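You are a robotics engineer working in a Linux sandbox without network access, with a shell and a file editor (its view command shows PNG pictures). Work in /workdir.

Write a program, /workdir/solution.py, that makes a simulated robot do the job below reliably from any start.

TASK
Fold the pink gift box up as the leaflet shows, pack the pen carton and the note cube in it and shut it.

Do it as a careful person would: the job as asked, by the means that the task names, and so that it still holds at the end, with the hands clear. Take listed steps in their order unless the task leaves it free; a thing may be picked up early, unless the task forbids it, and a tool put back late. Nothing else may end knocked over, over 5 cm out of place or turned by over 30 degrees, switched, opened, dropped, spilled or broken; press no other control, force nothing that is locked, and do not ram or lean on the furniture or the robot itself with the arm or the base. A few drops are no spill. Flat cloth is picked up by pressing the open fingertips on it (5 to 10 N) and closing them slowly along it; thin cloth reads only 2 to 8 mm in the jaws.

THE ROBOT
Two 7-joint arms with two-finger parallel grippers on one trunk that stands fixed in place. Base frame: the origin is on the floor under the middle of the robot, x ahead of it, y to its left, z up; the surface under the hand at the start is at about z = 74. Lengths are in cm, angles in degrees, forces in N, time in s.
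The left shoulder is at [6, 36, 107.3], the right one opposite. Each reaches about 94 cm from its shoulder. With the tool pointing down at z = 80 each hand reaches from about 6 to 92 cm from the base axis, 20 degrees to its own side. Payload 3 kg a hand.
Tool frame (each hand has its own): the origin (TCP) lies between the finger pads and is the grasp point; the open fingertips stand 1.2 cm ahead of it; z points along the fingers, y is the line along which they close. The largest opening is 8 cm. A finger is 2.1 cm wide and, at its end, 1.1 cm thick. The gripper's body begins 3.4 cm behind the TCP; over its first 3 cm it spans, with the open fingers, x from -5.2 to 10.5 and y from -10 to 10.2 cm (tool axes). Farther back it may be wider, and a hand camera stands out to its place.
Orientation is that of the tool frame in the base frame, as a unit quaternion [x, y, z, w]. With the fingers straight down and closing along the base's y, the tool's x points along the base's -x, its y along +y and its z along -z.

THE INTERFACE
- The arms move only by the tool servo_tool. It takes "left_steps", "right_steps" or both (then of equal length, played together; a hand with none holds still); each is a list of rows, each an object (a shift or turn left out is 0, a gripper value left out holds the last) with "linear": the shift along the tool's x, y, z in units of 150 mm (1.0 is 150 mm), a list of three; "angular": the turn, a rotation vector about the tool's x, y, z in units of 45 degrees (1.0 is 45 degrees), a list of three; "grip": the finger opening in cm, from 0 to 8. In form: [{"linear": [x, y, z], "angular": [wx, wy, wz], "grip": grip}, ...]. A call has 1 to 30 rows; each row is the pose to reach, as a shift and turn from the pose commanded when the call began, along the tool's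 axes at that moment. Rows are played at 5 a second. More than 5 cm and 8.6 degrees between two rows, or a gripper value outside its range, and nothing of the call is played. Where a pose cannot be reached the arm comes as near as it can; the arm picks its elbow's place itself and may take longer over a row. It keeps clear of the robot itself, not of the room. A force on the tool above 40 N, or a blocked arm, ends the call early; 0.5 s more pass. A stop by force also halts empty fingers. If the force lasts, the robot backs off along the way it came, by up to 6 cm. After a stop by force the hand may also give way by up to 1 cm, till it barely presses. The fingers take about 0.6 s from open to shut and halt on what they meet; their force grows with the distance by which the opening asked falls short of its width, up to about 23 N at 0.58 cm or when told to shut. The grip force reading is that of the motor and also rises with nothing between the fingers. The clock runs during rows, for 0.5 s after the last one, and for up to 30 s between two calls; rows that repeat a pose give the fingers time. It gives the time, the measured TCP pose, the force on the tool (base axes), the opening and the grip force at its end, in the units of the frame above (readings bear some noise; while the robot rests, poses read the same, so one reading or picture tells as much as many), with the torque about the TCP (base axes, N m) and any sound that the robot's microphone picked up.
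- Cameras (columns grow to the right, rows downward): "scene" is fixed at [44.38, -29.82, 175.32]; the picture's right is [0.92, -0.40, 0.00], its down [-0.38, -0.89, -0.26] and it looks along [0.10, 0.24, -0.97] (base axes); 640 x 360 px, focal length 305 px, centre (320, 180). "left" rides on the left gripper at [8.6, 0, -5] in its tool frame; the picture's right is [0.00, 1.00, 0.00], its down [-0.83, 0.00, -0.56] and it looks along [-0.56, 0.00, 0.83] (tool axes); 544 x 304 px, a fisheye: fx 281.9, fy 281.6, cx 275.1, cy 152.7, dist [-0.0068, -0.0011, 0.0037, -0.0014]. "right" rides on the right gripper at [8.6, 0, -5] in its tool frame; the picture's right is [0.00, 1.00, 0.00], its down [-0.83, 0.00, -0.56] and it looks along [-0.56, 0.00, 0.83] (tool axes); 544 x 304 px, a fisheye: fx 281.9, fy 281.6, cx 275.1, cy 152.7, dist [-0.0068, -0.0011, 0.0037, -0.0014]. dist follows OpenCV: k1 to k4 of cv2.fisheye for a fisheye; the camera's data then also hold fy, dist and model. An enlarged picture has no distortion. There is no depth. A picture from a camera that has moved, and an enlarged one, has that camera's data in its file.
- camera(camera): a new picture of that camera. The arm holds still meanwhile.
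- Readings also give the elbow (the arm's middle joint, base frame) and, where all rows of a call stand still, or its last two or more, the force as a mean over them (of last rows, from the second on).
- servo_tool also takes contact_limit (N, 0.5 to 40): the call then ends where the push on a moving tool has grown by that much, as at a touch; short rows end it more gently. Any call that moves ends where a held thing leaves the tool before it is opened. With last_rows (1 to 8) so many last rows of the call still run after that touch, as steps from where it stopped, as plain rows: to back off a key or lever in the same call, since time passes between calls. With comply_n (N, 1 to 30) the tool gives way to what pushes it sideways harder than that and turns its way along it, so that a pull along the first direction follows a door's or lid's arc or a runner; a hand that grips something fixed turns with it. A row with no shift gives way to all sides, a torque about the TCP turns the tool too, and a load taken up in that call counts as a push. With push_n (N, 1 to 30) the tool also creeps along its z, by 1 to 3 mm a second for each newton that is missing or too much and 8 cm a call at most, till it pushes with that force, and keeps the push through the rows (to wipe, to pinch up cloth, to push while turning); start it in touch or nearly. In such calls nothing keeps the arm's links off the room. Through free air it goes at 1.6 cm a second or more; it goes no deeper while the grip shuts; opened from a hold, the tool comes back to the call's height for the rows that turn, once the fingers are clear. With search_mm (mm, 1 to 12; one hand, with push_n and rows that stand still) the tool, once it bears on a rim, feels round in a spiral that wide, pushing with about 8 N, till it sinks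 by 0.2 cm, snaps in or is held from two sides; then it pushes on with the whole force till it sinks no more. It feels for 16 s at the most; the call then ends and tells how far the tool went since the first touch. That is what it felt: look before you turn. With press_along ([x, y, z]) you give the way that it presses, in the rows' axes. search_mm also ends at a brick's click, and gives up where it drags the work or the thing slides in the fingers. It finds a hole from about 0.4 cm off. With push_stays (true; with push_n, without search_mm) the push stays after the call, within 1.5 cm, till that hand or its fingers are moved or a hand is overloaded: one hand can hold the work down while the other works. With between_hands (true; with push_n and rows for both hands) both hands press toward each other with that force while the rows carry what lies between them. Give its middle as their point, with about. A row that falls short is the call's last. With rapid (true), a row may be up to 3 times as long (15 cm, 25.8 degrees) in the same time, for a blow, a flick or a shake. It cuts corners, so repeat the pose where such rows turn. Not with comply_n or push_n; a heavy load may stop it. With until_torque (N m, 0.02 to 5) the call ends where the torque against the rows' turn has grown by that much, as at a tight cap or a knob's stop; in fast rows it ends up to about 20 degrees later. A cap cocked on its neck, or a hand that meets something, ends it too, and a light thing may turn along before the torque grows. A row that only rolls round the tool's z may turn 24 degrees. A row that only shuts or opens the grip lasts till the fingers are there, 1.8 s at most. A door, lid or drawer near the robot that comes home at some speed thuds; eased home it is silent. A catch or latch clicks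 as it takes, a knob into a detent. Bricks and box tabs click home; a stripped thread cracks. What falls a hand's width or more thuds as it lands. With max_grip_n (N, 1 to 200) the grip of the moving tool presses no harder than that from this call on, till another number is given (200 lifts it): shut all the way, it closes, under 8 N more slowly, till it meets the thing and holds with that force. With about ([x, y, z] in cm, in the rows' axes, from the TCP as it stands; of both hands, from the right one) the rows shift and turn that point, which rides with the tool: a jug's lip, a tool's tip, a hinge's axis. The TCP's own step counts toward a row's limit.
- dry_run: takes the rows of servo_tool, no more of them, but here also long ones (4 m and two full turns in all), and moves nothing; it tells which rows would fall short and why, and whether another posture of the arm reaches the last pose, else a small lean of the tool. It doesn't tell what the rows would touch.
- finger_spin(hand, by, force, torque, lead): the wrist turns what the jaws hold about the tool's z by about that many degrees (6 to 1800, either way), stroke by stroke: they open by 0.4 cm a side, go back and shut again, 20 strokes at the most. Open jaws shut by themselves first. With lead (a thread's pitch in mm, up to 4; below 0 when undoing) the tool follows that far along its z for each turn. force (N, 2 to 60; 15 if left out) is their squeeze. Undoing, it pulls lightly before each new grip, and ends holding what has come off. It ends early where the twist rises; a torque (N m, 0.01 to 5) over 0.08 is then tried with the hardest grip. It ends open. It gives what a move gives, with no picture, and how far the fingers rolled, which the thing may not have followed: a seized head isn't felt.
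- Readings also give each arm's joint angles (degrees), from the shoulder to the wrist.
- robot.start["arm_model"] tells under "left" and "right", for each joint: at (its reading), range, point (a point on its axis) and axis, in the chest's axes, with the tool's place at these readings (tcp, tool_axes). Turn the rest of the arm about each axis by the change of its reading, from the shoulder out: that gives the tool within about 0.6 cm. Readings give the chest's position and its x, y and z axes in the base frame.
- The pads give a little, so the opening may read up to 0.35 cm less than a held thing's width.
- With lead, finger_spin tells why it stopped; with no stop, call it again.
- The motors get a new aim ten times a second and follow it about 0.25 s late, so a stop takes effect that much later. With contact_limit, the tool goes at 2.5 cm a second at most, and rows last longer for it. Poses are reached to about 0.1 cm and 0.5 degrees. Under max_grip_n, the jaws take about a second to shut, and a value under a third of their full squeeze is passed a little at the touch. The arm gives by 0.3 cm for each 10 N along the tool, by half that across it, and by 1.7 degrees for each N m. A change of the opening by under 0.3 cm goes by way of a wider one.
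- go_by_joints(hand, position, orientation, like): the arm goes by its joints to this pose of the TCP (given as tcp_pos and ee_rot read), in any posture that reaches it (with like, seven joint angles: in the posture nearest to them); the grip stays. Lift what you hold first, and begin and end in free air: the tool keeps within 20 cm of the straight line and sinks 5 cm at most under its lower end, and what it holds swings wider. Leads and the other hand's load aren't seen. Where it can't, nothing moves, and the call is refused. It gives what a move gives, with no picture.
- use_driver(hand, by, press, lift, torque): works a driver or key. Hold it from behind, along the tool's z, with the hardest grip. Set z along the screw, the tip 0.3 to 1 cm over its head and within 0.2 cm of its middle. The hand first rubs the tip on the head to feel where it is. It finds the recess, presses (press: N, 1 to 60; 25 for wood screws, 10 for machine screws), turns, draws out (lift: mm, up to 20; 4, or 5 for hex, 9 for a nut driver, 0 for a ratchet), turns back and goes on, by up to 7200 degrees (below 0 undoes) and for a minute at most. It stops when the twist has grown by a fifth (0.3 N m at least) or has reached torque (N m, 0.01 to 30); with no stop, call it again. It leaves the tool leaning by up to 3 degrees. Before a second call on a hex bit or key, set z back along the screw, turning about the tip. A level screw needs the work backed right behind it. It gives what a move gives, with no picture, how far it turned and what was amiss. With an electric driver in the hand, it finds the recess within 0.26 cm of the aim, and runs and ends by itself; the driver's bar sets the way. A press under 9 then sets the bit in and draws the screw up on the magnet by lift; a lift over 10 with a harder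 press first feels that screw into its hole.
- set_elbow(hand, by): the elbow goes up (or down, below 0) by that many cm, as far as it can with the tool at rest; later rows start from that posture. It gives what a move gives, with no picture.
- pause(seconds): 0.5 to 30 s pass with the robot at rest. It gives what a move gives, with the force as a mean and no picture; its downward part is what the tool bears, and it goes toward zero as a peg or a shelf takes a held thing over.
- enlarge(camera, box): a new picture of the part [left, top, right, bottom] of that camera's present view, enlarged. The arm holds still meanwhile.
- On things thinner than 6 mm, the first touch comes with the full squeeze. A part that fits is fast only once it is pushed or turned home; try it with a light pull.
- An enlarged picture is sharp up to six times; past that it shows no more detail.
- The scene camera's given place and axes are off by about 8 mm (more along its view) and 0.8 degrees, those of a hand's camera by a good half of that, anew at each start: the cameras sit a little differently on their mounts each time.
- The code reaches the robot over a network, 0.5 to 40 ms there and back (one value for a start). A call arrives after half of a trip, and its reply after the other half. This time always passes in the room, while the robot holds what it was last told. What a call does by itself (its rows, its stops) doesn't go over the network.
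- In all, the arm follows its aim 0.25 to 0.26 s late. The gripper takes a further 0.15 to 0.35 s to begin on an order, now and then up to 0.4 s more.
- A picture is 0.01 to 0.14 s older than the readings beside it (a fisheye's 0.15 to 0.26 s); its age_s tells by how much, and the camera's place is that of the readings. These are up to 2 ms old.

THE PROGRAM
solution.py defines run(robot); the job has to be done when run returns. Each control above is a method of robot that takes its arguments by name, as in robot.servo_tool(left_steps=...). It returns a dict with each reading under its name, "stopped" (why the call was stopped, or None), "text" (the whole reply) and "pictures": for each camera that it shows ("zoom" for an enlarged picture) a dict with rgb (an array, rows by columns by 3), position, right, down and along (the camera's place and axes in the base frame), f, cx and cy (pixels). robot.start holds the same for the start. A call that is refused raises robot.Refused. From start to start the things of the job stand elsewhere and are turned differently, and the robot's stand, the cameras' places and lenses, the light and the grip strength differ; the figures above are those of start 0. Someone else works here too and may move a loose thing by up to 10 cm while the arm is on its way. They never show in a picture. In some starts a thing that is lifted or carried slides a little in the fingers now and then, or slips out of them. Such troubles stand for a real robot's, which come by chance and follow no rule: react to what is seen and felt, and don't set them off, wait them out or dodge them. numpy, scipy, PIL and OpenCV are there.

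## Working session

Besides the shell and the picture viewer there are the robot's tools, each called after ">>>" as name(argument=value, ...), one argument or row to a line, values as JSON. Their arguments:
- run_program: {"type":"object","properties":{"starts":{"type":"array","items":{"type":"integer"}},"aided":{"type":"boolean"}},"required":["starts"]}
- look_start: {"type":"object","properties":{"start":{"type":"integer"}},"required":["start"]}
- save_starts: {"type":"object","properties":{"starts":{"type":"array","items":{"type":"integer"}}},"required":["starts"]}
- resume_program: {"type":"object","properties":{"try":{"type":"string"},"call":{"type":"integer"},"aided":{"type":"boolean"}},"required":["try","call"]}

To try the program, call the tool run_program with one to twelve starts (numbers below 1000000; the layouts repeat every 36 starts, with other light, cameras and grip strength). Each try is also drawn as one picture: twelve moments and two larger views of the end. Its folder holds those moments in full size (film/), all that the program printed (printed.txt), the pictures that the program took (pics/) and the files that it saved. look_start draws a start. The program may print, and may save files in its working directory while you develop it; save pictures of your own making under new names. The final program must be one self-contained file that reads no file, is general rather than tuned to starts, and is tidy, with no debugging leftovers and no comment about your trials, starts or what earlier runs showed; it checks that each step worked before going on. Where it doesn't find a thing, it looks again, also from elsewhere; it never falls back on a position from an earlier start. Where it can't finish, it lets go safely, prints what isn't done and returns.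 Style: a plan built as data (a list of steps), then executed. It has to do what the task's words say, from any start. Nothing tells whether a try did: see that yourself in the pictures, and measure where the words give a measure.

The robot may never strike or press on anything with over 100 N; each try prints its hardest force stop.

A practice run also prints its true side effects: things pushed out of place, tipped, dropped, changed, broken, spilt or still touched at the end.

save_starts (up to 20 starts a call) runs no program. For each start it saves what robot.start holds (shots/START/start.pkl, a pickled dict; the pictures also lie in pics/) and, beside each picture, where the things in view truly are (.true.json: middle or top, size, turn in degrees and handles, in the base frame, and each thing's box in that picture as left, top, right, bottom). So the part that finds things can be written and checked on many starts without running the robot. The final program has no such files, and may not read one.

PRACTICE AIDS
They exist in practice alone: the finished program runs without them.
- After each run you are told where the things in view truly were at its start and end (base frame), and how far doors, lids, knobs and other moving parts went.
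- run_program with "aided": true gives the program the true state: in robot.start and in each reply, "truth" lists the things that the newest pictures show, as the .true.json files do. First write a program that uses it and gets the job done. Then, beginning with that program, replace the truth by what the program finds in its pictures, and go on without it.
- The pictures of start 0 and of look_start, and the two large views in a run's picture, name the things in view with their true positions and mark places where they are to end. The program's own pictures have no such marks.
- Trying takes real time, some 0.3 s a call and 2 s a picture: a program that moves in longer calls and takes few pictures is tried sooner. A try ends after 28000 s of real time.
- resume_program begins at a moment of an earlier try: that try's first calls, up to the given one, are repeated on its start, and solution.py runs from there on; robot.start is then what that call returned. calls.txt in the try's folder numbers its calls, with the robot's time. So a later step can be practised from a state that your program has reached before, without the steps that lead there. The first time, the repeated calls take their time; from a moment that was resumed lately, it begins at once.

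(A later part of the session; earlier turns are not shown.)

```bash
cd /workdir; cat src/e_fold.py
```

```text
# ---------------------------------------------------------------- helpers for folding

def stand_by(job, *sides):
    """Bring hands that are clear of the box to their waiting places beside it."""
    job.arms.settle({side: [job.at(side * 27, -5, 24, FACING, 8)] for side in sides})
    for side in sides:
        job.arms.ease(side)


def measure(job, sides, **doubts):
    """Update the box's place, and the creases that are named, from these hands' pictures."""
    views = [job.look(side) for side in sides]
    place, folds, share = fit_box(job.box, job.folds, doubts, views)
    require(share > 0.3, "the box is not where and as it should be")
    job.box, job.folds = place, folds


def press(job, side, u, v, turn, opening):
    """Pin the card to the table with both fingertips."""
    arms = job.arms
    touching = CARD + abs(turn.as_matrix()[2]) @ (1.05, opening / 2 + 1.1, 0)
    arms.stage(side, job.at(u, v, 4, turn, opening), job.at(u, v, touching + 1))
    arms.move(side, job.at(u, v, touching - 0.7), STILL, speed=0.4)
    require(arms.force(side)[2] > 10, "the fingertips found nothing to press on")


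class Anchor:
    """A hand that holds the box by its front wall."""

    def __init__(self, job, side, u, lean=0.0):
        self.job, self.side, self.u, self.lean = job, side, u, lean

    def way(self, angle, tilt=0.0, lift=0.0, out=2.4, grip=None):
        """The hand on the wall at this angle, with the floor tilted up about its back crease."""
        (c, s), (wall_c, wall_s) = cos_sin(tilt), cos_sin(tilt + angle)
        return self.job.at(self.side * self.u, HALF_DEPTH * (1 - 2 * c) - out * wall_c,
                           CARD / 2 + lift + 2 * HALF_DEPTH * s + out * wall_s,
                           along_wall(self.side, tilt + angle, self.lean), grip)

    def take(self, angle, *approach):
        arms = self.job.arms
        arms.stage(self.side, *approach, self.way(angle, out=7.8, grip=4))
        arms.move(self.side, self.way(angle), speed=1.5)
        require(0.12 < arms.grip(self.side, 0) < 0.5, "the front wall is not in the fingers")

    def bend(self, start, end, lift=-0.3):
        self.job.arms.move(self.side, *(self.way(angle, lift=lift) for angle in sweep(start, end, 6)), STILL)

    def carry(self, angle, place):
        self.job.arms.move(self.side, self.way(angle, lift=0.1))
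        self.job.box = place
        self.job.arms.move(self.side, self.way(angle, lift=0.1), STILL, speed=1.2)

    def let_go(self, angle, opening=4):
        self.job.arms.move(self.side, self.way(angle))
        self.job.arms.grip(self.side, opening)
        self.job.arms.move(self.side, self.way(angle, out=8), speed=2)


# ---------------------------------------------------------------- front and back wall

def under_front_wall(job, angle, pitch):
    """Fingertips that push the front wall from outside while it stands at this angle."""
    (c, s), (pitch_c, pitch_s) = cos_sin(angle), cos_sin(pitch)
    along, outward = np.array([-c, s]), np.array([-s, -c])
    edge = (-HALF_DEPTH, CARD / 2) + WALL * along + CARD / 2 * outward
    tip = edge + 1.3 * (np.array([pitch_c, -pitch_s]) if angle < pitch else -along) - 1.05 * np.array([pitch_s, pitch_c])
    return job.at(0, *tip, from_front(pitch))


def break_front_crease(job):
    """Lift the overhanging front wall from below while the floor is pinned.

    Near the robot's body the lifting hand has to be steeper.
    """
    arms, side = job.arms, LEFT if job.box.y > 3 else RIGHT
    pitch = np.interp(job.box.x, (35.5, 37.3, 40.5), (62, 57, 45))
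    pinning = upright(0, 1) * about("y", -20)
    arms.settle({
        -side: [job.at(-side * 15, 8, 13, upright(-side, 0), 6), job.at(-side * 8, 8, 11, upright(0, 1)), job.at(0, 2, 6, pinning)],
        side: [job.at(side * 18, 0, 14, upright(side, 0), 3), job.at(side * 14, -13, 12, upright(side * 0.5, 1)),
               job.at(side * 3, -14, 4, from_front(pitch))]})
    press(job, -side, 0, 0.5, pinning, 6)
    measure(job, [side])
    below = under_front_wall(job, 0, pitch)
    below = below._replace(tip=below.tip - 0.5 * below.turn.apply([1, 0, 0]))
    arms.stage(side, below._replace(tip=below.tip - 4 * below.turn.apply([0, 0, 1])), below, speed=2)
    rising = [under_front_wall(job, angle, np.interp(angle, (0, 30, 100), (pitch, 45, 35))) for angle in sweep(3, 100, 5)]
    for k in range(0, 8, 2): arms.move(side, *rising[k:k+2]); job.look("scene")  #DEV
    arms.move(side, *rising[8:], STILL, STILL, *rising[:9:-2], job.at(0, -13, 4, from_front(48)), speed=2)
    arms.together({
        -side: [arms.shifted(-side, (0, 0, 1.5)), job.at(-side * 8, 3, 10, upright(0, 1)), job.at(-side * 18, 0, 18, upright(-side, 0), 8)],
        side: [job.at(side * 3, -14, 8), job.at(side * 14, -13, 14, upright(side * 0.5, 1)), job.at(side * 18, 0, 18, upright(side, 0), 8)]})
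    arms.settle({side: [] for side in SIDES})
    job.folds["front"] = 48
    measure(job, SIDES, front=10)
    require(job.folds["front"] > 35, "the front wall has not come up")


def carry_blank_in(job):
    """Take the raised front wall and carry the blank onto the table."""
    angle = max(job.folds["front"], np.interp(job.box.x, (36, 39), (58, 50)))
    job.anchor = anchor = Anchor(job, RIGHT, 7.5, 5)
    job.arms.ease(RIGHT)
    anchor.take(angle, job.at(12, -10, 14, grip=4))
    anchor.bend(angle, 62, lift=0.1)
    anchor.carry(62, job.flat_place)
    job.folds["front"] = 62


def break_back_crease(job):
    """Pin the back wall and swing the floor up by the front wall, so that the lid no longer lies flat."""
    arms, anchor = job.arms, job.anchor
    pinning = about("y", -12) * upright(0, 1) * about("y", -15)
    arms.move(LEFT, job.at(-14, 8, 11, upright(-1, 1), 0), job.at(-8, 9, 6, pinning))
    press(job, LEFT, -8, 9, pinning, 0)

    def swing(start, end):
        return [anchor.way(62 - 0.18 * tilt, tilt, lift=0.15) for tilt in sweep(start, end, 5)]

    arms.move(RIGHT, *swing(0, 60), *[STILL] * 5, *swing(60, 25))
    arms.move(LEFT, arms.shifted(LEFT, (0, 0, 2)), speed=1)
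    arms.move(LEFT, job.at(-10, 8, 16, upright(-1, 1), 8), job.at(-18, 0, 20, upright(-1, 0)))
    arms.stage(RIGHT, *swing(25, 0))
    job.folds["back"] = 21
    measure(job, [LEFT], back=8)
    require(job.folds["back"] > 13, "the back wall has not come up")


def on_front_edge(job, angle, above=0.0):
    c, s = cos_sin(angle)
    return job.at(-7.5, -HALF_DEPTH - WALL * c - 0.45, WALL * s - 0.15 * c + above, upright(-1, 0), 0)


def set_front_wall(job):
    """Press the front wall far over and hold it, so that it springs back to about upright."""
    arms, anchor = job.arms, job.anchor
    anchor.bend(62, 120, lift=0.15)
    arms.stage(LEFT, on_front_edge(job, 120, 5), on_front_edge(job, 120, 1))
    arms.move(LEFT, on_front_edge(job, 120), STILL, speed=0.4)
    anchor.let_go(120, opening=2.5)
    pinning = along_wall(RIGHT, 90, 12)
    arms.move(RIGHT, job.at(18.5, 0, 10, pinning, 7), speed=2)
    arms.move(LEFT, *(on_front_edge(job, angle) for angle in sweep(120, 143, 4)), STILL)
    press(job, RIGHT, 18.5, 1, pinning, 7)
    arms.wait(14)
    arms.move(LEFT, *(on_front_edge(job, angle) for angle in sweep(143, 84, 6)), on_front_edge(job, 84, 5))
    job.folds["front"] = 82


def behind_flap(job, angle, gap=0.0):
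    """Fingertips behind the far edge of the blank while back wall and lid stand at this angle."""
    c, s = cos_sin(angle)
    length = np.interp(angle, (80, 100), (21.85, 20.25))
    way = job.at(-3, HALF_DEPTH + length * c + 1.2 + gap, 20.25 * s + np.interp(angle, (45, 55), (-1.05, 0.15)), FACING, 0)
    return way._replace(turn=reaching(LEFT, way.tip) * way.turn)


def set_back_wall(job):
    """Push lid and back wall far over and hold them, while the other hand still pins the blank."""
    arms = job.arms
    start = behind_flap(job, job.folds["back"] - 3, gap=1.2)
    arms.move(LEFT, job.at(-10, 10, 18, upright(-1, -1)), start._replace(tip=start.tip + (0, 0, 9)))
    arms.stage(LEFT, start)
    arms.move(LEFT, *(behind_flap(job, angle) for angle in (*sweep(job.folds["back"] - 3, 130, 5), *sweep(133, 148, 3))))
    arms.wait(12)
    arms.move(LEFT, *(behind_flap(job, angle) for angle in sweep(145, 70, 5)), job.at(-3, 17, 25), job.at(-27, 14, 25))
    arms.move(RIGHT, arms.shifted(RIGHT, (0, 0, 3)), job.at(24, -4, 16, upright(1, 0)))
    job.folds["back"] = 76
    stand_by(job, LEFT, RIGHT)
    measure(job, SIDES, front=8, back=8, lid=5)
    require(job.folds["front"] > 68 and job.folds["back"] > 66, "front and back wall do not stand")


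def hold_box(job, side, u, lean):
    """Take the front wall with this hand, stand it upright and bring the box square to its working place."""
    job.anchor = anchor = Anchor(job, side, u, lean)
    angle = job.folds["front"]
    anchor.take(angle, job.at(side * 22, -12, 20, upright(side, 0), 4), job.at(side * u, -12, 13))
    anchor.bend(angle, 88, lift=0.1)
    anchor.carry(88, job.work_place)
    anchor.bend(88, 88)
    job.folds["front"] = 88
    measure(job, [-side], back=5, lid=5)


def release_box(job):
    side = job.anchor.side
    job.anchor.let_go(88)
    job.arms.move(side, job.at(side * job.anchor.u, -13, 14, upright(side, 0)), job.at(side * 22, -12, 20))
    measure_afresh(job)


def measure_afresh(job):
    """With both hands back at their waiting places, see where the box now is."""
    stand_by(job, LEFT, RIGHT)
    measure(job, SIDES, front=3, back=3, lid=8)


# ---------------------------------------------------------------- the sides

def at_ear(job, side, end, angle, wall, opening):
    """One finger outside an ear that stands at this angle. end is -1 for the front ear, 1 for the back ear."""
    (wall_c, wall_s), (c, s) = cos_sin(wall), cos_sin(angle)
    along, inward = np.array([0, end * wall_c, wall_s]), np.array([0, -end * wall_s, wall_c])
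    out = np.array([side, 0, 0])
    u, v, z = (side * 9.49, end * HALF_DEPTH, CARD / 2) + 1.7 * along + (3.7 * c + 0.15 * s) * out + (3.7 * s - 0.15 * c) * inward
    return job.at(u + side * 0.6, v - end * opening / 2, max(1.7, z - 0.7), from_side(side, 35), opening)


def fold_ears(job, side):
    """Turn the front ear and the back ear in, first one by one and then both together."""
    arms, back = job.arms, job.folds["back"]

    def outside(way, out, up=0.0):
        return way._replace(tip=job.box.point(job.box.local(way.tip) + (side * out, 0, up)))

    start = at_ear(job, side, -1, -25, 88, 3)
    arms.move(side, job.at(side * 27, -7, 18, from_side(side, 60), 3), outside(start, 6, 8))
    arms.stage(side, outside(start, 4))
    arms.move(side, start, *(at_ear(job, side, -1, angle, 88, 3) for angle in sweep(-20, 70, 10)), *[STILL] * 4)
    start = at_ear(job, side, 1, -25, back, 7)
    arms.move(side, job.at(side * 17, -1, 2), job.at(side * 17, 1, 2, grip=7), outside(start, 4), start, speed=3)
    arms.move(side, *(at_ear(job, side, 1, angle, back, np.interp(angle, (0, 50), (7, 2))) for angle in sweep(-20, 80, 10)),
              *[STILL] * 3)
    arms.move(side, job.at(side * 16.5, 1, 2), job.at(side * 16.5, 0.2, 2, grip=8), *[STILL] * 3, speed=3)
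    deepest = 8.7 if back < 82 else 9.6
    arms.move(side, *(job.at(side * u, 0.2, 1.8, grip=np.interp(u, (10.3, 13), (5.4, 8))) for u in sweep(14, deepest, 0.7)), STILL)
    arms.wait(4)
    arms.move(side, job.at(side * 16, 0, 2.5, grip=4.4), job.at(side * 25, -3.6, 4, from_side(side, 45), 0), speed=2)
    job.folds.update({("front ear", side): 60, ("back ear", side): 55})


def press_ears_home(job, side):
    """Bend both ears much further, for a side whose walls can no longer give way to the rising side wall."""
    arms, turn = job.arms, from_front(75) * about("z", 180)
    arms.move(side, job.at(side * 28, -3, 12, from_side(side, 70)), job.at(side * 26, -2, 12, turn))
    for v, deepest in ((-2.35, 7.6), (1.9, 7.2)):
        arms.stage(side, job.at(side * 15, v, 2.6))
        arms.move(side, job.at(side * 11, v, 2.4), speed=2)
        arms.move(side, job.at(side * deepest, v, 2.4), speed=0.4, contact_limit=7)
        arms.wait(4)
        arms.move(side, job.at(side * 15, v, 2.6), speed=2)
    arms.move(side, job.at(side * 26, -2, 12), job.at(side * 28, -3, 12, from_side(side, 70)),
              job.at(side * 25, -3.6, 4, from_side(side, 45)))
    job.folds.update({("front ear", side): 75, ("back ear", side): 75})


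def under_side_wall(job, side, angle):
    """Fingertips that push the end of the side flap from outside while it stands at this angle."""
    (c, s), half = cos_sin(angle), np.sqrt(0.5)
    along = np.array([c, s])
    edge = (HALF_WIDTH, CARD / 2) + 11.6 * along + CARD / 2 * np.array([s, -c])
    u, z = edge - 1.5 * (np.array([half, half]) if angle < 45 else along) + 1.05 * np.array([half, -half])
    return job.at(side * u, -3.3, max(z, 1.1), from_side(side, 45))


def raise_side(job, side, wall):
    """Tip the box to get a finger under the side flap, set the box down and swing the flap up.

    wall is the angle at which the front wall is held meanwhile.
    """
    arms, anchor = job.arms, job.anchor
    anchor.bend(88, wall, lift=0)
    tipping = [anchor.way(wall - min(4, 85 - wall) * tilt / 20, tilt) for tilt in sweep(0, 20, 5)]
    arms.move(-side, *tipping)
    arms.stage(side, job.at(side * 24.5, -3.5, 4), job.at(side * 24, -3.5, 1.1), speed=2)
    arms.move(side, job.at(side * 21.1, -3.5, 1.1), speed=1)
    arms.move(-side, *tipping[::-1], anchor.way(wall, lift=-0.25), STILL)
    arms.move(side, *(under_side_wall(job, side, angle) for angle in sweep(16, 88, 4)), *[STILL] * 3,
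              *(under_side_wall(job, side, angle) for angle in sweep(80, 40, 10)), job.at(side * 24, -3, 9))
    job.folds["outer", side] = 45


def over_side(job, side, pad, z, opening=4.6):
    """Jaws across the side wall, with the inner finger's pad at this distance from the middle."""
    return job.at(side * (pad + opening / 2), -1, z, FACING, opening)


def fold_inner_wall(job, side, wall):
    """Bring the side flap upright with the inner finger and bend its upper half over into the box."""
    arms = job.arms
    rising = [over_side(job, side, HALF_WIDTH + 1.25 + 11.5 * c, 11.5 * s - 1.15) for c, s in map(cos_sin, sweep(25, 85, 5))]
    arms.move(side, job.at(side * 28, -2, 12, from_side(side, 75), 4.6))
    arms.stage(side, job.at(side * 27, -1, 11, FACING))
    arms.move(side, *rising)
    job.anchor.bend(wall, 88)
    arms.move(side, *(over_side(job, side, *spot) for spot in ((10.85, 10.3), (9.3, 10), (7.9, 9.1), (7, 7.8), (6.7, 6.8))),
              speed=0.6)


def steady_lid(job, side):
    """Let go of the front wall and push lid and back wall upright, so that the back ear lies low."""
    arms = job.arms
    job.anchor.let_go(88)
    arms.move(side, job.at(side * 8, -4, 26, upright(side, 0), 0), job.at(side * 6.5, 18, 26))
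    arms.stage(side, job.at(side * 6.5, 18, 18))
    arms.move(side, job.at(side * 6.5, 12, 19.5), job.at(side * 6.5, 6.6, 20), STILL, speed=1)


def lock_side(job, side):
    """Push the inner wall down and pinch the double wall low, till its tabs click into the floor."""
    arms = job.arms
    down = [over_side(job, side, *spot) for spot in ((6.4, 5.6), (6.3, 4.8), (6.3, 4), (6.4, 2.6))]
    require(arms.move(side, *down, speed=0.4, contact_limit=15), "the inner wall does not go down")
    arms.move(side, *(over_side(job, side, 10.5 - opening, 2.6, opening) for opening in (4, 3.5, 3, 3, 3)))
    arms.move(side, over_side(job, side, 7.4, 1.1, 3), speed=0.3, contact_limit=10)
    arms.move(side, *[job.at(side * 9.3, -1, 1.1, grip=0)] * 12)
    require(0.7 < arms.gap(side) < 1.0, "the side wall does not close")
    arms.move(side, *[job.at(side * 9.4, -1, 1.1, grip=3)] * 5)
    arms.move(side, job.at(side * 9.4, -1, 8), job.at(side * 24, -5, 14), speed=2)
    job.folds.update({(name, side): angle for name, angle in
                      (("front ear", 89), ("back ear", 89), ("outer", 90), ("rim", 80), ("inner", 100))})
    job.folds.update(front=87, back=87)


def leave_lid(job, side):
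    job.arms.move(side, job.at(side * 6.5, 11, 20), job.at(side * 6.5, 11, 26), job.at(side * 27, 4, 26), speed=3)
```

```bash
cd /workdir; cat src/f_close.py src/z_plan.py; cat src/b_vision.py
```

```text
# ---------------------------------------------------------------- wings and tuck flap

def fold_wing(job, side):
    """Sweep the lid's wing round with one finger and pinch it flat, so that it springs back to just past square."""
    arms, turn = job.arms, from_side(side, 35)

    def behind(u, v, z):
        return job.at(side * (u + 0.6), v + 3.85, z, turn, 5.5)

    arms.move(side, job.at(side * 25, 4, 16, from_side(side, 60), 5.5), job.at(side * 22, 10, 13, turn))
    arms.stage(side, behind(18, 8.4, 11.5))
    arms.move(side, behind(12.3, 8.4, 11.5), speed=3)
    arms.move(side, *(behind(*spot) for spot in ((12.3, 4.6, 11.5), (11.8, 3.4, 11.5), (11, 2.4, 11.8), (9.9, 1.8, 12.4),
                                                 (8.6, 1.8, 13), (7.4, 2, 13), (6.3, 2.3, 13))), STILL, speed=0.6)
    arms.move(side, *(job.at(side * 6.9, 6.3, 13, grip=opening) for opening in (5, 4, 3, 2, 0, 0, 0, 0, 0)))
    arms.wait(1)
    layers = arms.gap(side)
    arms.move(side, *[job.at(side * 6.9, 5, 13, grip=5)] * 3, job.at(side * 16, 5, 16), speed=2)
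    arms.move(side, job.at(side * 25, 0, 20, from_side(side, 60)))
    require(0.36 < layers < 0.8, "the wing has not come round")
    job.folds["wing", side] = 97


def on_lid(ajar, along):
    """v and z of a point on the lid, this far from its crease, when the lid is this many degrees from shut."""
    c, s = cos_sin(ajar)
    return np.array([np.interp(ajar, (92, 110), (5.9, 6.45)) - along * c, 5.63 + along * s])


def lid_ajar(job):
    return 180 - job.folds["back"] - job.folds["lid"]


def on_flap(job, ajar, tilt, out=0.2, grip=None):
    """Jaws on the tuck flap, which leans to the front by tilt."""
    c, s = cos_sin(tilt)
    return job.at(-3.2, *(on_lid(ajar, LID) + out * np.array([-s, c])), along_wall(LEFT, 90 - tilt, 10), grip)


def fold_flap(job):
    """Keep the tuck flap upright and lay the lid back under it. The lid stays leaning back, clear for packing."""
    arms = job.arms
    arms.stage(LEFT, job.at(-22, 4, 28, upright(-1, 0), 5), job.at(-8, 6.5, 28), on_flap(job, 93, 0, out=6.5))
    arms.move(LEFT, on_flap(job, 93, 0), speed=2)
    require(0.12 < arms.grip(LEFT, 0) < 0.5, "the tuck flap is not in the fingers")
    arms.move(LEFT, *(on_flap(job, ajar, np.interp(ajar, (116, 170), (0, 17))) for ajar in sweep(93, 170, 6)), *[STILL] * 5)
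    arms.move(LEFT, *(on_flap(job, ajar, 16) for ajar in sweep(162, 128, 7)))
    arms.grip(LEFT, 4)
    arms.move(LEFT, on_flap(job, 128, 16, out=8), job.at(-24, 6, 24, upright(-1, 0), 8), speed=3)
    job.folds.update(back=84, lid=-31, flap=52)
    measure(job, [LEFT], lid=8, flap=10)
    require(job.folds["flap"] > 35 and lid_ajar(job) > 118, "tuck flap and lid are not bent as they should be")


# ---------------------------------------------------------------- packing

Berth = namedtuple("Berth", "v turn roll lean release opening")
BERTHS = {PEN: Berth(-2.25, upright(-1, 0), 90, 0, 3.8, 4.7), CUBE: Berth(2.85, FACING, 0, 12, 2.0, 6.5)}


def in_box(job, item):
    """Where the item belongs."""
    return Place(*job.box.point((0, BERTHS[item].v, 0))[:2], job.box.yaw)


def drift(job, item, view):
    """How far the carried item is from lying over its berth, as u and v, from the other hand's picture."""
    tip = job.arms.pose(item.hand).tip
    along = job.arms.aim[item.hand].turn.apply([1, 0, 0])[:2]
    lift = tip[2] - TABLE - item.size[2] + GRASP_DEPTH
    fits = [fit_item(item, Place(*(tip[:2] + slid * along), job.box.yaw), [view], lift) for slid in (0, -2, 2)]
    place, share = max(fits, key=lambda fit: fit[1])
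    if share < 0.3:
        place = Place(*tip[:2], 0)
    return job.box.local((place.x, place.y, 0))[:2] - (0, BERTHS[item].v)


def lower_into_box(job, item, lean):
    """Carry the held item in from the front and let it down on its berth. Tells whether it was still held."""
    arms, side, berth = job.arms, item.hand, BERTHS[item]
    turn = berth.turn * about("y", -lean)
    spot = np.array([0, berth.v])
    sliding = abs(berth.turn.apply([1, 0, 0])[:2]) > 0.5
    route = job.at(side * 25, -8, 4.5, turn), job.at(side * 21, -8, 8), job.at(0, -8, 8), job.at(*spot, 8), STILL
    if not (arms.move(side, *route, speed=3.5) and holding(job, item)):
        return False
    arms.stage(side, job.at(*spot, 8))
    for height in (8, berth.release):
        if not arms.move(side, job.at(*spot, height), speed=0.8, contact_limit=6) and not holding(job, item):
            return False
        view = job.look(-side)
        job.box = fit_box(job.box, job.folds, {}, [view])[0]
        wanted = job.box.local(arms.aim[side].tip)[:2] - drift(job, item, view)
        spot = np.clip(np.where(sliding, wanted, spot), (-3, berth.v - 2.5), (3, berth.v + 1.2))
        arms.move(side, job.at(*spot, job.box.local(arms.aim[side].tip)[2]), STILL, speed=0.6)
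    return holding(job, item)


def packed(job, item):
    """Look down into the box with the item's hand: does the item lie on its berth?"""
    view = job.look(item.hand)
    place, share = fit_item(item, in_box(job, item), [view], CARD)
    u, v, _ = job.box.local((place.x, place.y, 0))
    top = view.cover([place.point(block_faces(item.size)[1])]) > 0
    return view.colours[item.colour][top].mean() > 0.2 and abs(u) < 9 - item.size[0] / 2 and abs(v) < 6 - item.size[1] / 2


def pack(job, item):
    arms, side, berth = job.arms, item.hand, BERTHS[item]
    for _ in range(4):
        arms.stage(-side, job.at(-side * 27, -16, 20, FACING, 8), job.at(-side * 20, -19, 15))
        lean = pick_up(job, item, berth.roll, berth.lean)
        measure(job, [-side], lid=3, flap=3)
        arrived = lower_into_box(job, item, lean)
        arms.grip(side, berth.opening)
        arms.move(side, arms.shifted(side, (0, 0, 5)), speed=1.5)
        arms.move(-side, job.at(-side * 29, -14, 22))
        u, v, _ = job.box.local(arms.aim[side].tip)
        if not arrived:
            arms.move(side, job.at(u, min(v, -2), 24))
        arms.stage(side, job.at(0, -2.5 * (item is PEN), 14, berth.turn, 8))
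        inside = packed(job, item)
        arms.move(side, job.at(0, -9, 16), job.at(side * 27, -9, 22))
        stand_by(job, side)
        if inside:
            return
        job.items[item] = find_item(job, item, job.look_with_both() + [job.look("scene")])
        u, v, _ = job.box.local((*job.items[item][:2], 0))
        require(abs(u) > 12 or abs(v) > 8, f"the {item.name} has come to lie badly in the box")
    raise Failed(f"the {item.name} keeps slipping from the fingers")


# ---------------------------------------------------------------- shutting the lid

def behind_lid(job, ajar, gap=0.0):
    """Shut fingertips that push the lid from behind: on its far edge at first, then nearer its crease."""
    (c, s), (lean_c, lean_s) = cos_sin(ajar), cos_sin(15)
    face = on_lid(ajar, np.interp(ajar, (47, 55, 72, 80), (6, 7, 11, LID))) + (CARD / 2 + gap) * np.array([s, c])
    tip = face + 1.05 * np.clip((ajar - 15) / 4, -1, 1) * np.array([lean_c, -lean_s])
    tip -= np.interp(ajar, (67, 80), (0, 0.9)) * np.array([lean_s, lean_c])
    way = job.at(0, *tip, upright(0, 1) * about("y", -15), 0)
    return way._replace(turn=reaching(LEFT, job.box.point((0, tip[0] + 3.5, 0))) * way.turn)


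def at_front(job, v, z):
    return job.at(0, v, z, from_front(35), 4)


def bring_lid_down(job):
    """With the right hand as a stop on the front wall, push the lid till it is two thirds shut."""
    arms, ajar = job.arms, lid_ajar(job) + 3
    start = behind_lid(job, ajar, gap=1.5)
    arms.together({LEFT: [job.at(-24, 8, 27, upright(-1, 1), 0), job.at(-12, 17, 27, upright(0, 1)),
                          start._replace(tip=np.append(start.tip[:2], TABLE + 25))],
                   RIGHT: [job.at(22, -14, 18, upright(1, 0), 4), job.at(10, -16, 14, upright(0.3, 1)), at_front(job, -13, 9)]})
    arms.settle({LEFT: [start], RIGHT: [at_front(job, -8, 6.4)]}, speed=3)
    arms.move(RIGHT, at_front(job, -6.2, 5.7))
    arms.move(LEFT, *(behind_lid(job, angle) for angle in sweep(ajar, 35, 4)), STILL)
    arms.move(RIGHT, at_front(job, -7.5, 6.1), at_front(job, -12, 6.5), at_front(job, -12, 13), STILL, speed=2)
    job.folds.update(back=91, lid=48)
    measure(job, [RIGHT], lid=3, flap=5)


def tuck_flap_in(job):
    """Bend the flap under from the front, lower it with the lid behind the front wall, and press the lid home."""
    arms = job.arms
    arms.move(RIGHT, *(at_front(job, *spot) for spot in ((-8.6, 12.6), (-7.6, 11.2), (-6.6, 10.2), (-5.8, 9.6), (-5.3, 9.3))),
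              STILL, speed=0.5)
    ajar = sweep(35, 15, 2)
    arms.together({LEFT: [behind_lid(job, angle) for angle in ajar],
                   RIGHT: [at_front(job, np.interp(angle, (15, 35), (-5.95, -5.3)), 6.2 + (angle - 15) * 0.157) for angle in ajar]})
    arms.move(RIGHT, at_front(job, -9, 6.2), at_front(job, -9, 4), speed=1)
    arms.move(LEFT, job.at(0, -0.3, 5.4), speed=0.25, contact_limit=16)
    arms.move(RIGHT, at_front(job, -6.6, 4), STILL, STILL, speed=0.4, contact_limit=5)
    arms.together({LEFT: [arms.shifted(LEFT, (0, 0, 1)), arms.shifted(LEFT, (0, 0, 20))],
                   RIGHT: [at_front(job, -9, 4.5), at_front(job, -15, 11)]}, speed=2)
    arms.together({LEFT: [job.at(-16, 4, 27, upright(-1, 1))], RIGHT: [job.at(12, -16, 16, upright(0.5, 1))]})


def shut_lid(job):
    for _ in range(3):
        bring_lid_down(job)
        tuck_flap_in(job)
        stand_by(job, LEFT, RIGHT)
        job.arms.wait(3)
        views = job.look_with_both()
        fits = [fit_box(job.box, {**job.folds, "back": 90, "lid": lid, "flap": flap}, {"lid": 8}, views)
                for lid, flap in ((90, 88), (75, 92), (55, 65), (35, 62))]
        job.box, job.folds, share = max(fits, key=lambda fit: fit[2])
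        require(share > 0.3, "the box is not where and as it should be")
        if lid_ajar(job) < 6:
            return
        require(lid_ajar(job) > 28, "the lid stays ajar")
    raise Failed("the tuck flap does not go in")


# ---------------------------------------------------------------- the plan

PLAN = [
    ("look over the table", survey),
    ("set the pen carton aside", set_aside, PEN),
    ("set the note cube aside", set_aside, CUBE),
    ("slide the flat box to the table's edge", slide_to_edge),
    ("lift the front wall", break_front_crease),
    ("carry the box onto the table", carry_blank_in),
    ("bend the back crease", break_back_crease),
    ("stand the front wall up", set_front_wall),
    ("stand the back wall up", set_back_wall),
    ("hold the box with the right hand", hold_box, RIGHT, 7, 12),
    ("fold the left ears in", fold_ears, LEFT),
    ("raise the left side", raise_side, LEFT, 73),
    ("fold the left inner wall over", fold_inner_wall, LEFT, 73),
    ("hold the back wall upright", steady_lid, RIGHT),
    ("lock the left side", lock_side, LEFT),
    ("let go of the back wall", leave_lid, RIGHT),
    ("look at the box", measure_afresh),
    ("hold the box with the left hand", hold_box, LEFT, 7, 12),
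    ("fold the right ears in", fold_ears, RIGHT),
    ("press the right ears home", press_ears_home, RIGHT),
    ("raise the right side", raise_side, RIGHT, 85),
    ("fold the right inner wall over", fold_inner_wall, RIGHT, 85),
    ("lock the right side", lock_side, RIGHT),
    ("fold the right wing", fold_wing, RIGHT),
    ("let go of the box", release_box),
    ("hold the box with the right hand", hold_box, RIGHT, 2.6, 9),
    ("fold the left wing", fold_wing, LEFT),
    ("fold the tuck flap", fold_flap),
    ("let go of the box", release_box),
    ("pack the pen carton", pack, PEN),
    ("pack the note cube", pack, CUBE),
    ("shut the lid", shut_lid),
]


def run(robot):
    job = Job(robot)
    for number, (title, step, *details) in enumerate(PLAN):
        try:
            step(job, *details)
        except (Failed, robot.Refused) as trouble:
            print(f"Could not {title}: {trouble}.")
            print("Not done:", "; ".join(entry[0] for entry in PLAN[number:]))
            return
    print("The box is folded, packed and shut.")


# ---------------------------------------------------------------- seeing

class View:
    """A picture with its camera. mount corrects the camera's given place and axes."""

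    def __init__(self, picture, mount):
        self.picture, self.mount = picture, mount
        self.eye = np.array(picture["position"], float)
        self.axes = np.array([picture["right"], picture["down"], picture["along"]], float)
        level = np.log(cv2.GaussianBlur(picture["rgb"].astype(np.float32), (0, 0), 0.8) + 4)
        red, blue = level[..., 0] - level[..., 1], level[..., 2] - level[..., 1]
        lit = level[..., 1] > 3.0
        woody = lit & (red > 0.09) & (red < 0.35) & (blue < -0.17) & (blue > -0.5)
        wood_red, wood_blue = (np.median(red[woody]), np.median(blue[woody])) if woody.mean() > 0.03 else (0.2, -0.31)
        red, blue = red - wood_red, blue - wood_blue
        self.pinkness, self.coolness = red + blue, -red
        self.colours = {
            "wood": lit & (abs(red) < 0.075) & (abs(blue) < 0.14),
            "pink": lit & (red + blue > 0.3) & (red > -0.02),
            "blue": lit & (red < -0.35) & (blue > 0.4),
            "yellow": lit & (red < -0.08) & (blue < -0.04),
        }

    def pixels(self, points, mount=None):
        mount = self.mount if mount is None else mount
        x, y, z = np.moveaxis(((points - self.eye) @ self.axes.T - mount[:3]) @ cv2.Rodrigues(np.radians(mount[3:]))[0], -1, 0)
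        lens, radius = self.picture, np.hypot(x, y) + 1e-9
        angle = np.minimum(np.arctan2(radius, z), 1.45)
        if lens.get("model") == "fisheye":
            spread = angle * (1 + sum(k * angle ** (2 * n + 2) for n, k in enumerate(lens["dist"])))
        else:
            spread = np.tan(angle)
        return np.stack([lens["cx"] + lens["f"] * spread * x / radius,
                         lens["cy"] + lens.get("fy", lens["f"]) * spread * y / radius], -1) - 0.5

    def cover(self, faces):
        """The pixels that these faces would cover."""
        mask = np.zeros(self.pinkness.shape, np.uint8)
        for face in faces:
            cv2.fillPoly(mask, [np.round(self.pixels(face) * 16).astype(np.int32)], 1, shift=4)
        return mask


def sample(image, pixels, outside=0.0):
    pixels = pixels.astype(np.float32)
    return cv2.remap(image.astype(np.float32), pixels[..., 0], pixels[..., 1], cv2.INTER_LINEAR, borderValue=outside)


CELL = 0.5
MAP_X, MAP_Y = np.arange(15, 110, CELL), np.arange(-80, 80, CELL)
MAP = np.stack(np.meshgrid(MAP_X, MAP_Y, indexing="ij"), -1)


def from_above(view, colour, height):
    """How much of each map cell shows this colour, were it all at that height over the table."""
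    points = np.concatenate([MAP, np.full((*MAP.shape[:2], 1), TABLE + height)], -1)
    return sample(view.colours[colour], view.pixels(points))


def footprint(faces, corner=(MAP_X[0], MAP_Y[0]), shape=MAP.shape[:2]):
    """The map cells under these faces."""
    mask = np.zeros(shape, np.uint8)
    for face in faces:
        cv2.fillPoly(mask, [np.round((face[:, 1::-1] - corner[::-1]) / CELL * 16).astype(np.int32)], 1, shift=4)
    return mask


def search(evidence, faces_at, yaws, radius):
    """The place where a shape best fits a map of +1 (its colour) and -1 (bare table), and a score up to 1."""
    cells = 2 * int(radius / CELL) + 1
    best = (-np.inf, None)
    for yaw in yaws:
        inside = footprint(faces_at(Place(0, 0, yaw)), (-radius, -radius), (cells, cells)).astype(np.float32)
        around = cv2.dilate(inside, np.ones((7, 7))) - inside
        score = cv2.filter2D(evidence, -1, 0.65 * inside / inside.sum() - 0.35 * around / around.sum(),
                             borderType=cv2.BORDER_CONSTANT)
        cell = np.unravel_index(score.argmax(), score.shape)
        if score[cell] > best[0]:
            best = (score[cell], Place(*MAP[cell], wrapped(yaw)))
    return best


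def search_blank(views):
    votes = sum(from_above(view, "pink", CARD) - from_above(view, "wood", CARD) for view in views)
    return search(np.clip(votes, -1, 1), lambda place: box_faces(place, {}, (0, 0, 200)), range(0, 360, 4), 32)


def search_item(item, views, table):
    top = block_faces(item.size)[1]
    near = ndimage.binary_dilation(table, iterations=12)
    found = []
    for view in views:
        evidence = from_above(view, item.colour, item.size[2])
        evidence = cv2.morphologyEx(evidence, cv2.MORPH_CLOSE, np.ones((6, 6))) - from_above(view, "wood", item.size[2])
        found.append(search(evidence * near, lambda place: [place.point(top)], range(0, item.period, 6), 10))
    return max(found, key=lambda hit: hit[0])


def match_outline(view, faces, image, contrast, reach):
    """For the points on the faces' joint outline: their numbers, normals, and the nearby edges in the image."""
    mask = view.cover(faces)
    outlines = [view.pixels(face) for face in faces]
    points = np.vstack(outlines)
    along = np.vstack([np.roll(line, -1, 0) - np.roll(line, 1, 0) for line in outlines])
    normals = along[:, ::-1] * (1, -1) / (np.linalg.norm(along, axis=1, keepdims=True) + 1e-9)
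    probes = sample(mask, points[:, None] + normals[:, None] * np.array([-5, -2.5, 2.5, 5])[:, None], np.nan)
    behind, ahead = probes[:, :2].mean(1), probes[:, 2:].mean(1)
    numbers = np.flatnonzero(abs(behind - ahead) > 0.9)
    if not len(numbers):
        return numbers, np.zeros((0, 2)), np.zeros((0, 2)), 0
    points, normals = points[numbers], normals[numbers] * np.sign(behind - ahead)[numbers, None]
    offsets = np.arange(-reach - 2, reach + 2.1, 0.5)
    profile = sample(image, points[:, None] + normals[:, None] * offsets[:, None], np.nan)
    drop, offsets = np.nan_to_num(profile[:, :-8] - profile[:, 8:]), offsets[4:-4]
    peak = (drop * (1 - 0.25 * abs(offsets) / reach)).argmax(1)
    height = drop[np.arange(len(peak)), peak]
    weight = np.clip(drop - height[:, None] / 2, 0, None) * (abs(offsets - offsets[peak, None]) <= 3)
    shift = (weight * offsets).sum(1) / (weight.sum(1) + 1e-9)
    good = (height > contrast) & (peak > 0) & (peak < len(offsets) - 1)
    return numbers[good], normals[good], (points + normals * shift[:, None])[good], len(numbers)


def fit_outline(views, faces_of, guess, doubt, feature, contrast, mount_of=None, reaches=(16, 10, 6, 4, 3)):
    """Shift the numbers in guess, each by about its doubt at most, till the modelled outline lies on the seen one.

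    Gives the numbers and the share of the outline that then lies on an edge.
    """
    guess, doubt = np.array(guess, float), np.array(doubt, float)
    values, share = guess, 0.0

    def misses(trial):
        rows = [(trial - guess) / doubt]
        for view, (numbers, normals, edges, _) in zip(views, matches):
            pixels = view.pixels(np.vstack(faces_of(trial, view.eye))[numbers], mount_of and mount_of(trial, view))
            rows.append(((pixels - edges) * normals).sum(1))
        return np.concatenate(rows)

    for reach in reaches:
        for view in views if mount_of else ():
            view.mount[:] = mount_of(values, view)
        matches = [match_outline(view, faces_of(values, view.eye), getattr(view, feature), contrast, reach) for view in views]
        result = least_squares(misses, values, loss="cauchy", f_scale=reach / 4, x_scale=doubt, max_nfev=8)
        values = result.x
        share = (abs(result.fun[len(guess):]) < 1.5).sum() / max(20, sum(match[3] for match in matches))
    return values, share


def fit_item(item, place, views, lift=0.0):
    faces = [face + (0, 0, lift) for face in block_faces(item.size)]
    values, share = fit_outline(views, lambda v, eye: [Place(*v).point(face) for face in faces],
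                                place, (2, 2, 10), "coolness", 0.06)
    return Place(*values), share


def fit_box(place, folds, loose, views):
    """The box's place and crease angles; loose gives the creases to measure, with their doubts."""
    def folds_of(values):
        return {**folds, **dict(zip(loose, values[3:]))}

    values, share = fit_outline(views, lambda v, eye: box_faces(Place(*v[:3]), folds_of(v), eye),
                                [*place, *(folds.get(name, 0) for name in loose)], [1, 1, 3, *loose.values()],
                                "pinkness", 0.18)
    return Place(*values[:3]), folds_of(values), share


def calibrate(place, views, mounts):
    """Find the flat blank's place together with the two hand cameras' mounts."""
    def mount_of(values, view):
        return values[3:9] if view.mount is mounts[LEFT] else values[9:]

    values, share = fit_outline(views, lambda v, eye: box_faces(Place(*v[:3]), {}, eye),
                                [*place, *np.zeros(12)], [2, 2, 5] + [0.5, 0.5, 0.9, 0.5, 0.5, 0.5] * 2, "pinkness", 0.18, mount_of)
    mounts[LEFT][:], mounts[RIGHT][:] = values[3:9], values[9:]
    return Place(*values[:3]), share


def table_top(views, things):
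    """The map cells of bare table, counting those under the given footprints, in one piece."""
    wood = np.max([from_above(view, "wood", 0) for view in views], 0) > 0.5
    wood = ndimage.binary_opening(wood, np.ones((3, 3)))
    pieces, _ = ndimage.label(wood | ndimage.binary_dilation(things, iterations=4))
    return ndimage.binary_fill_holes(pieces == np.bincount(pieces[things]).argmax())
```

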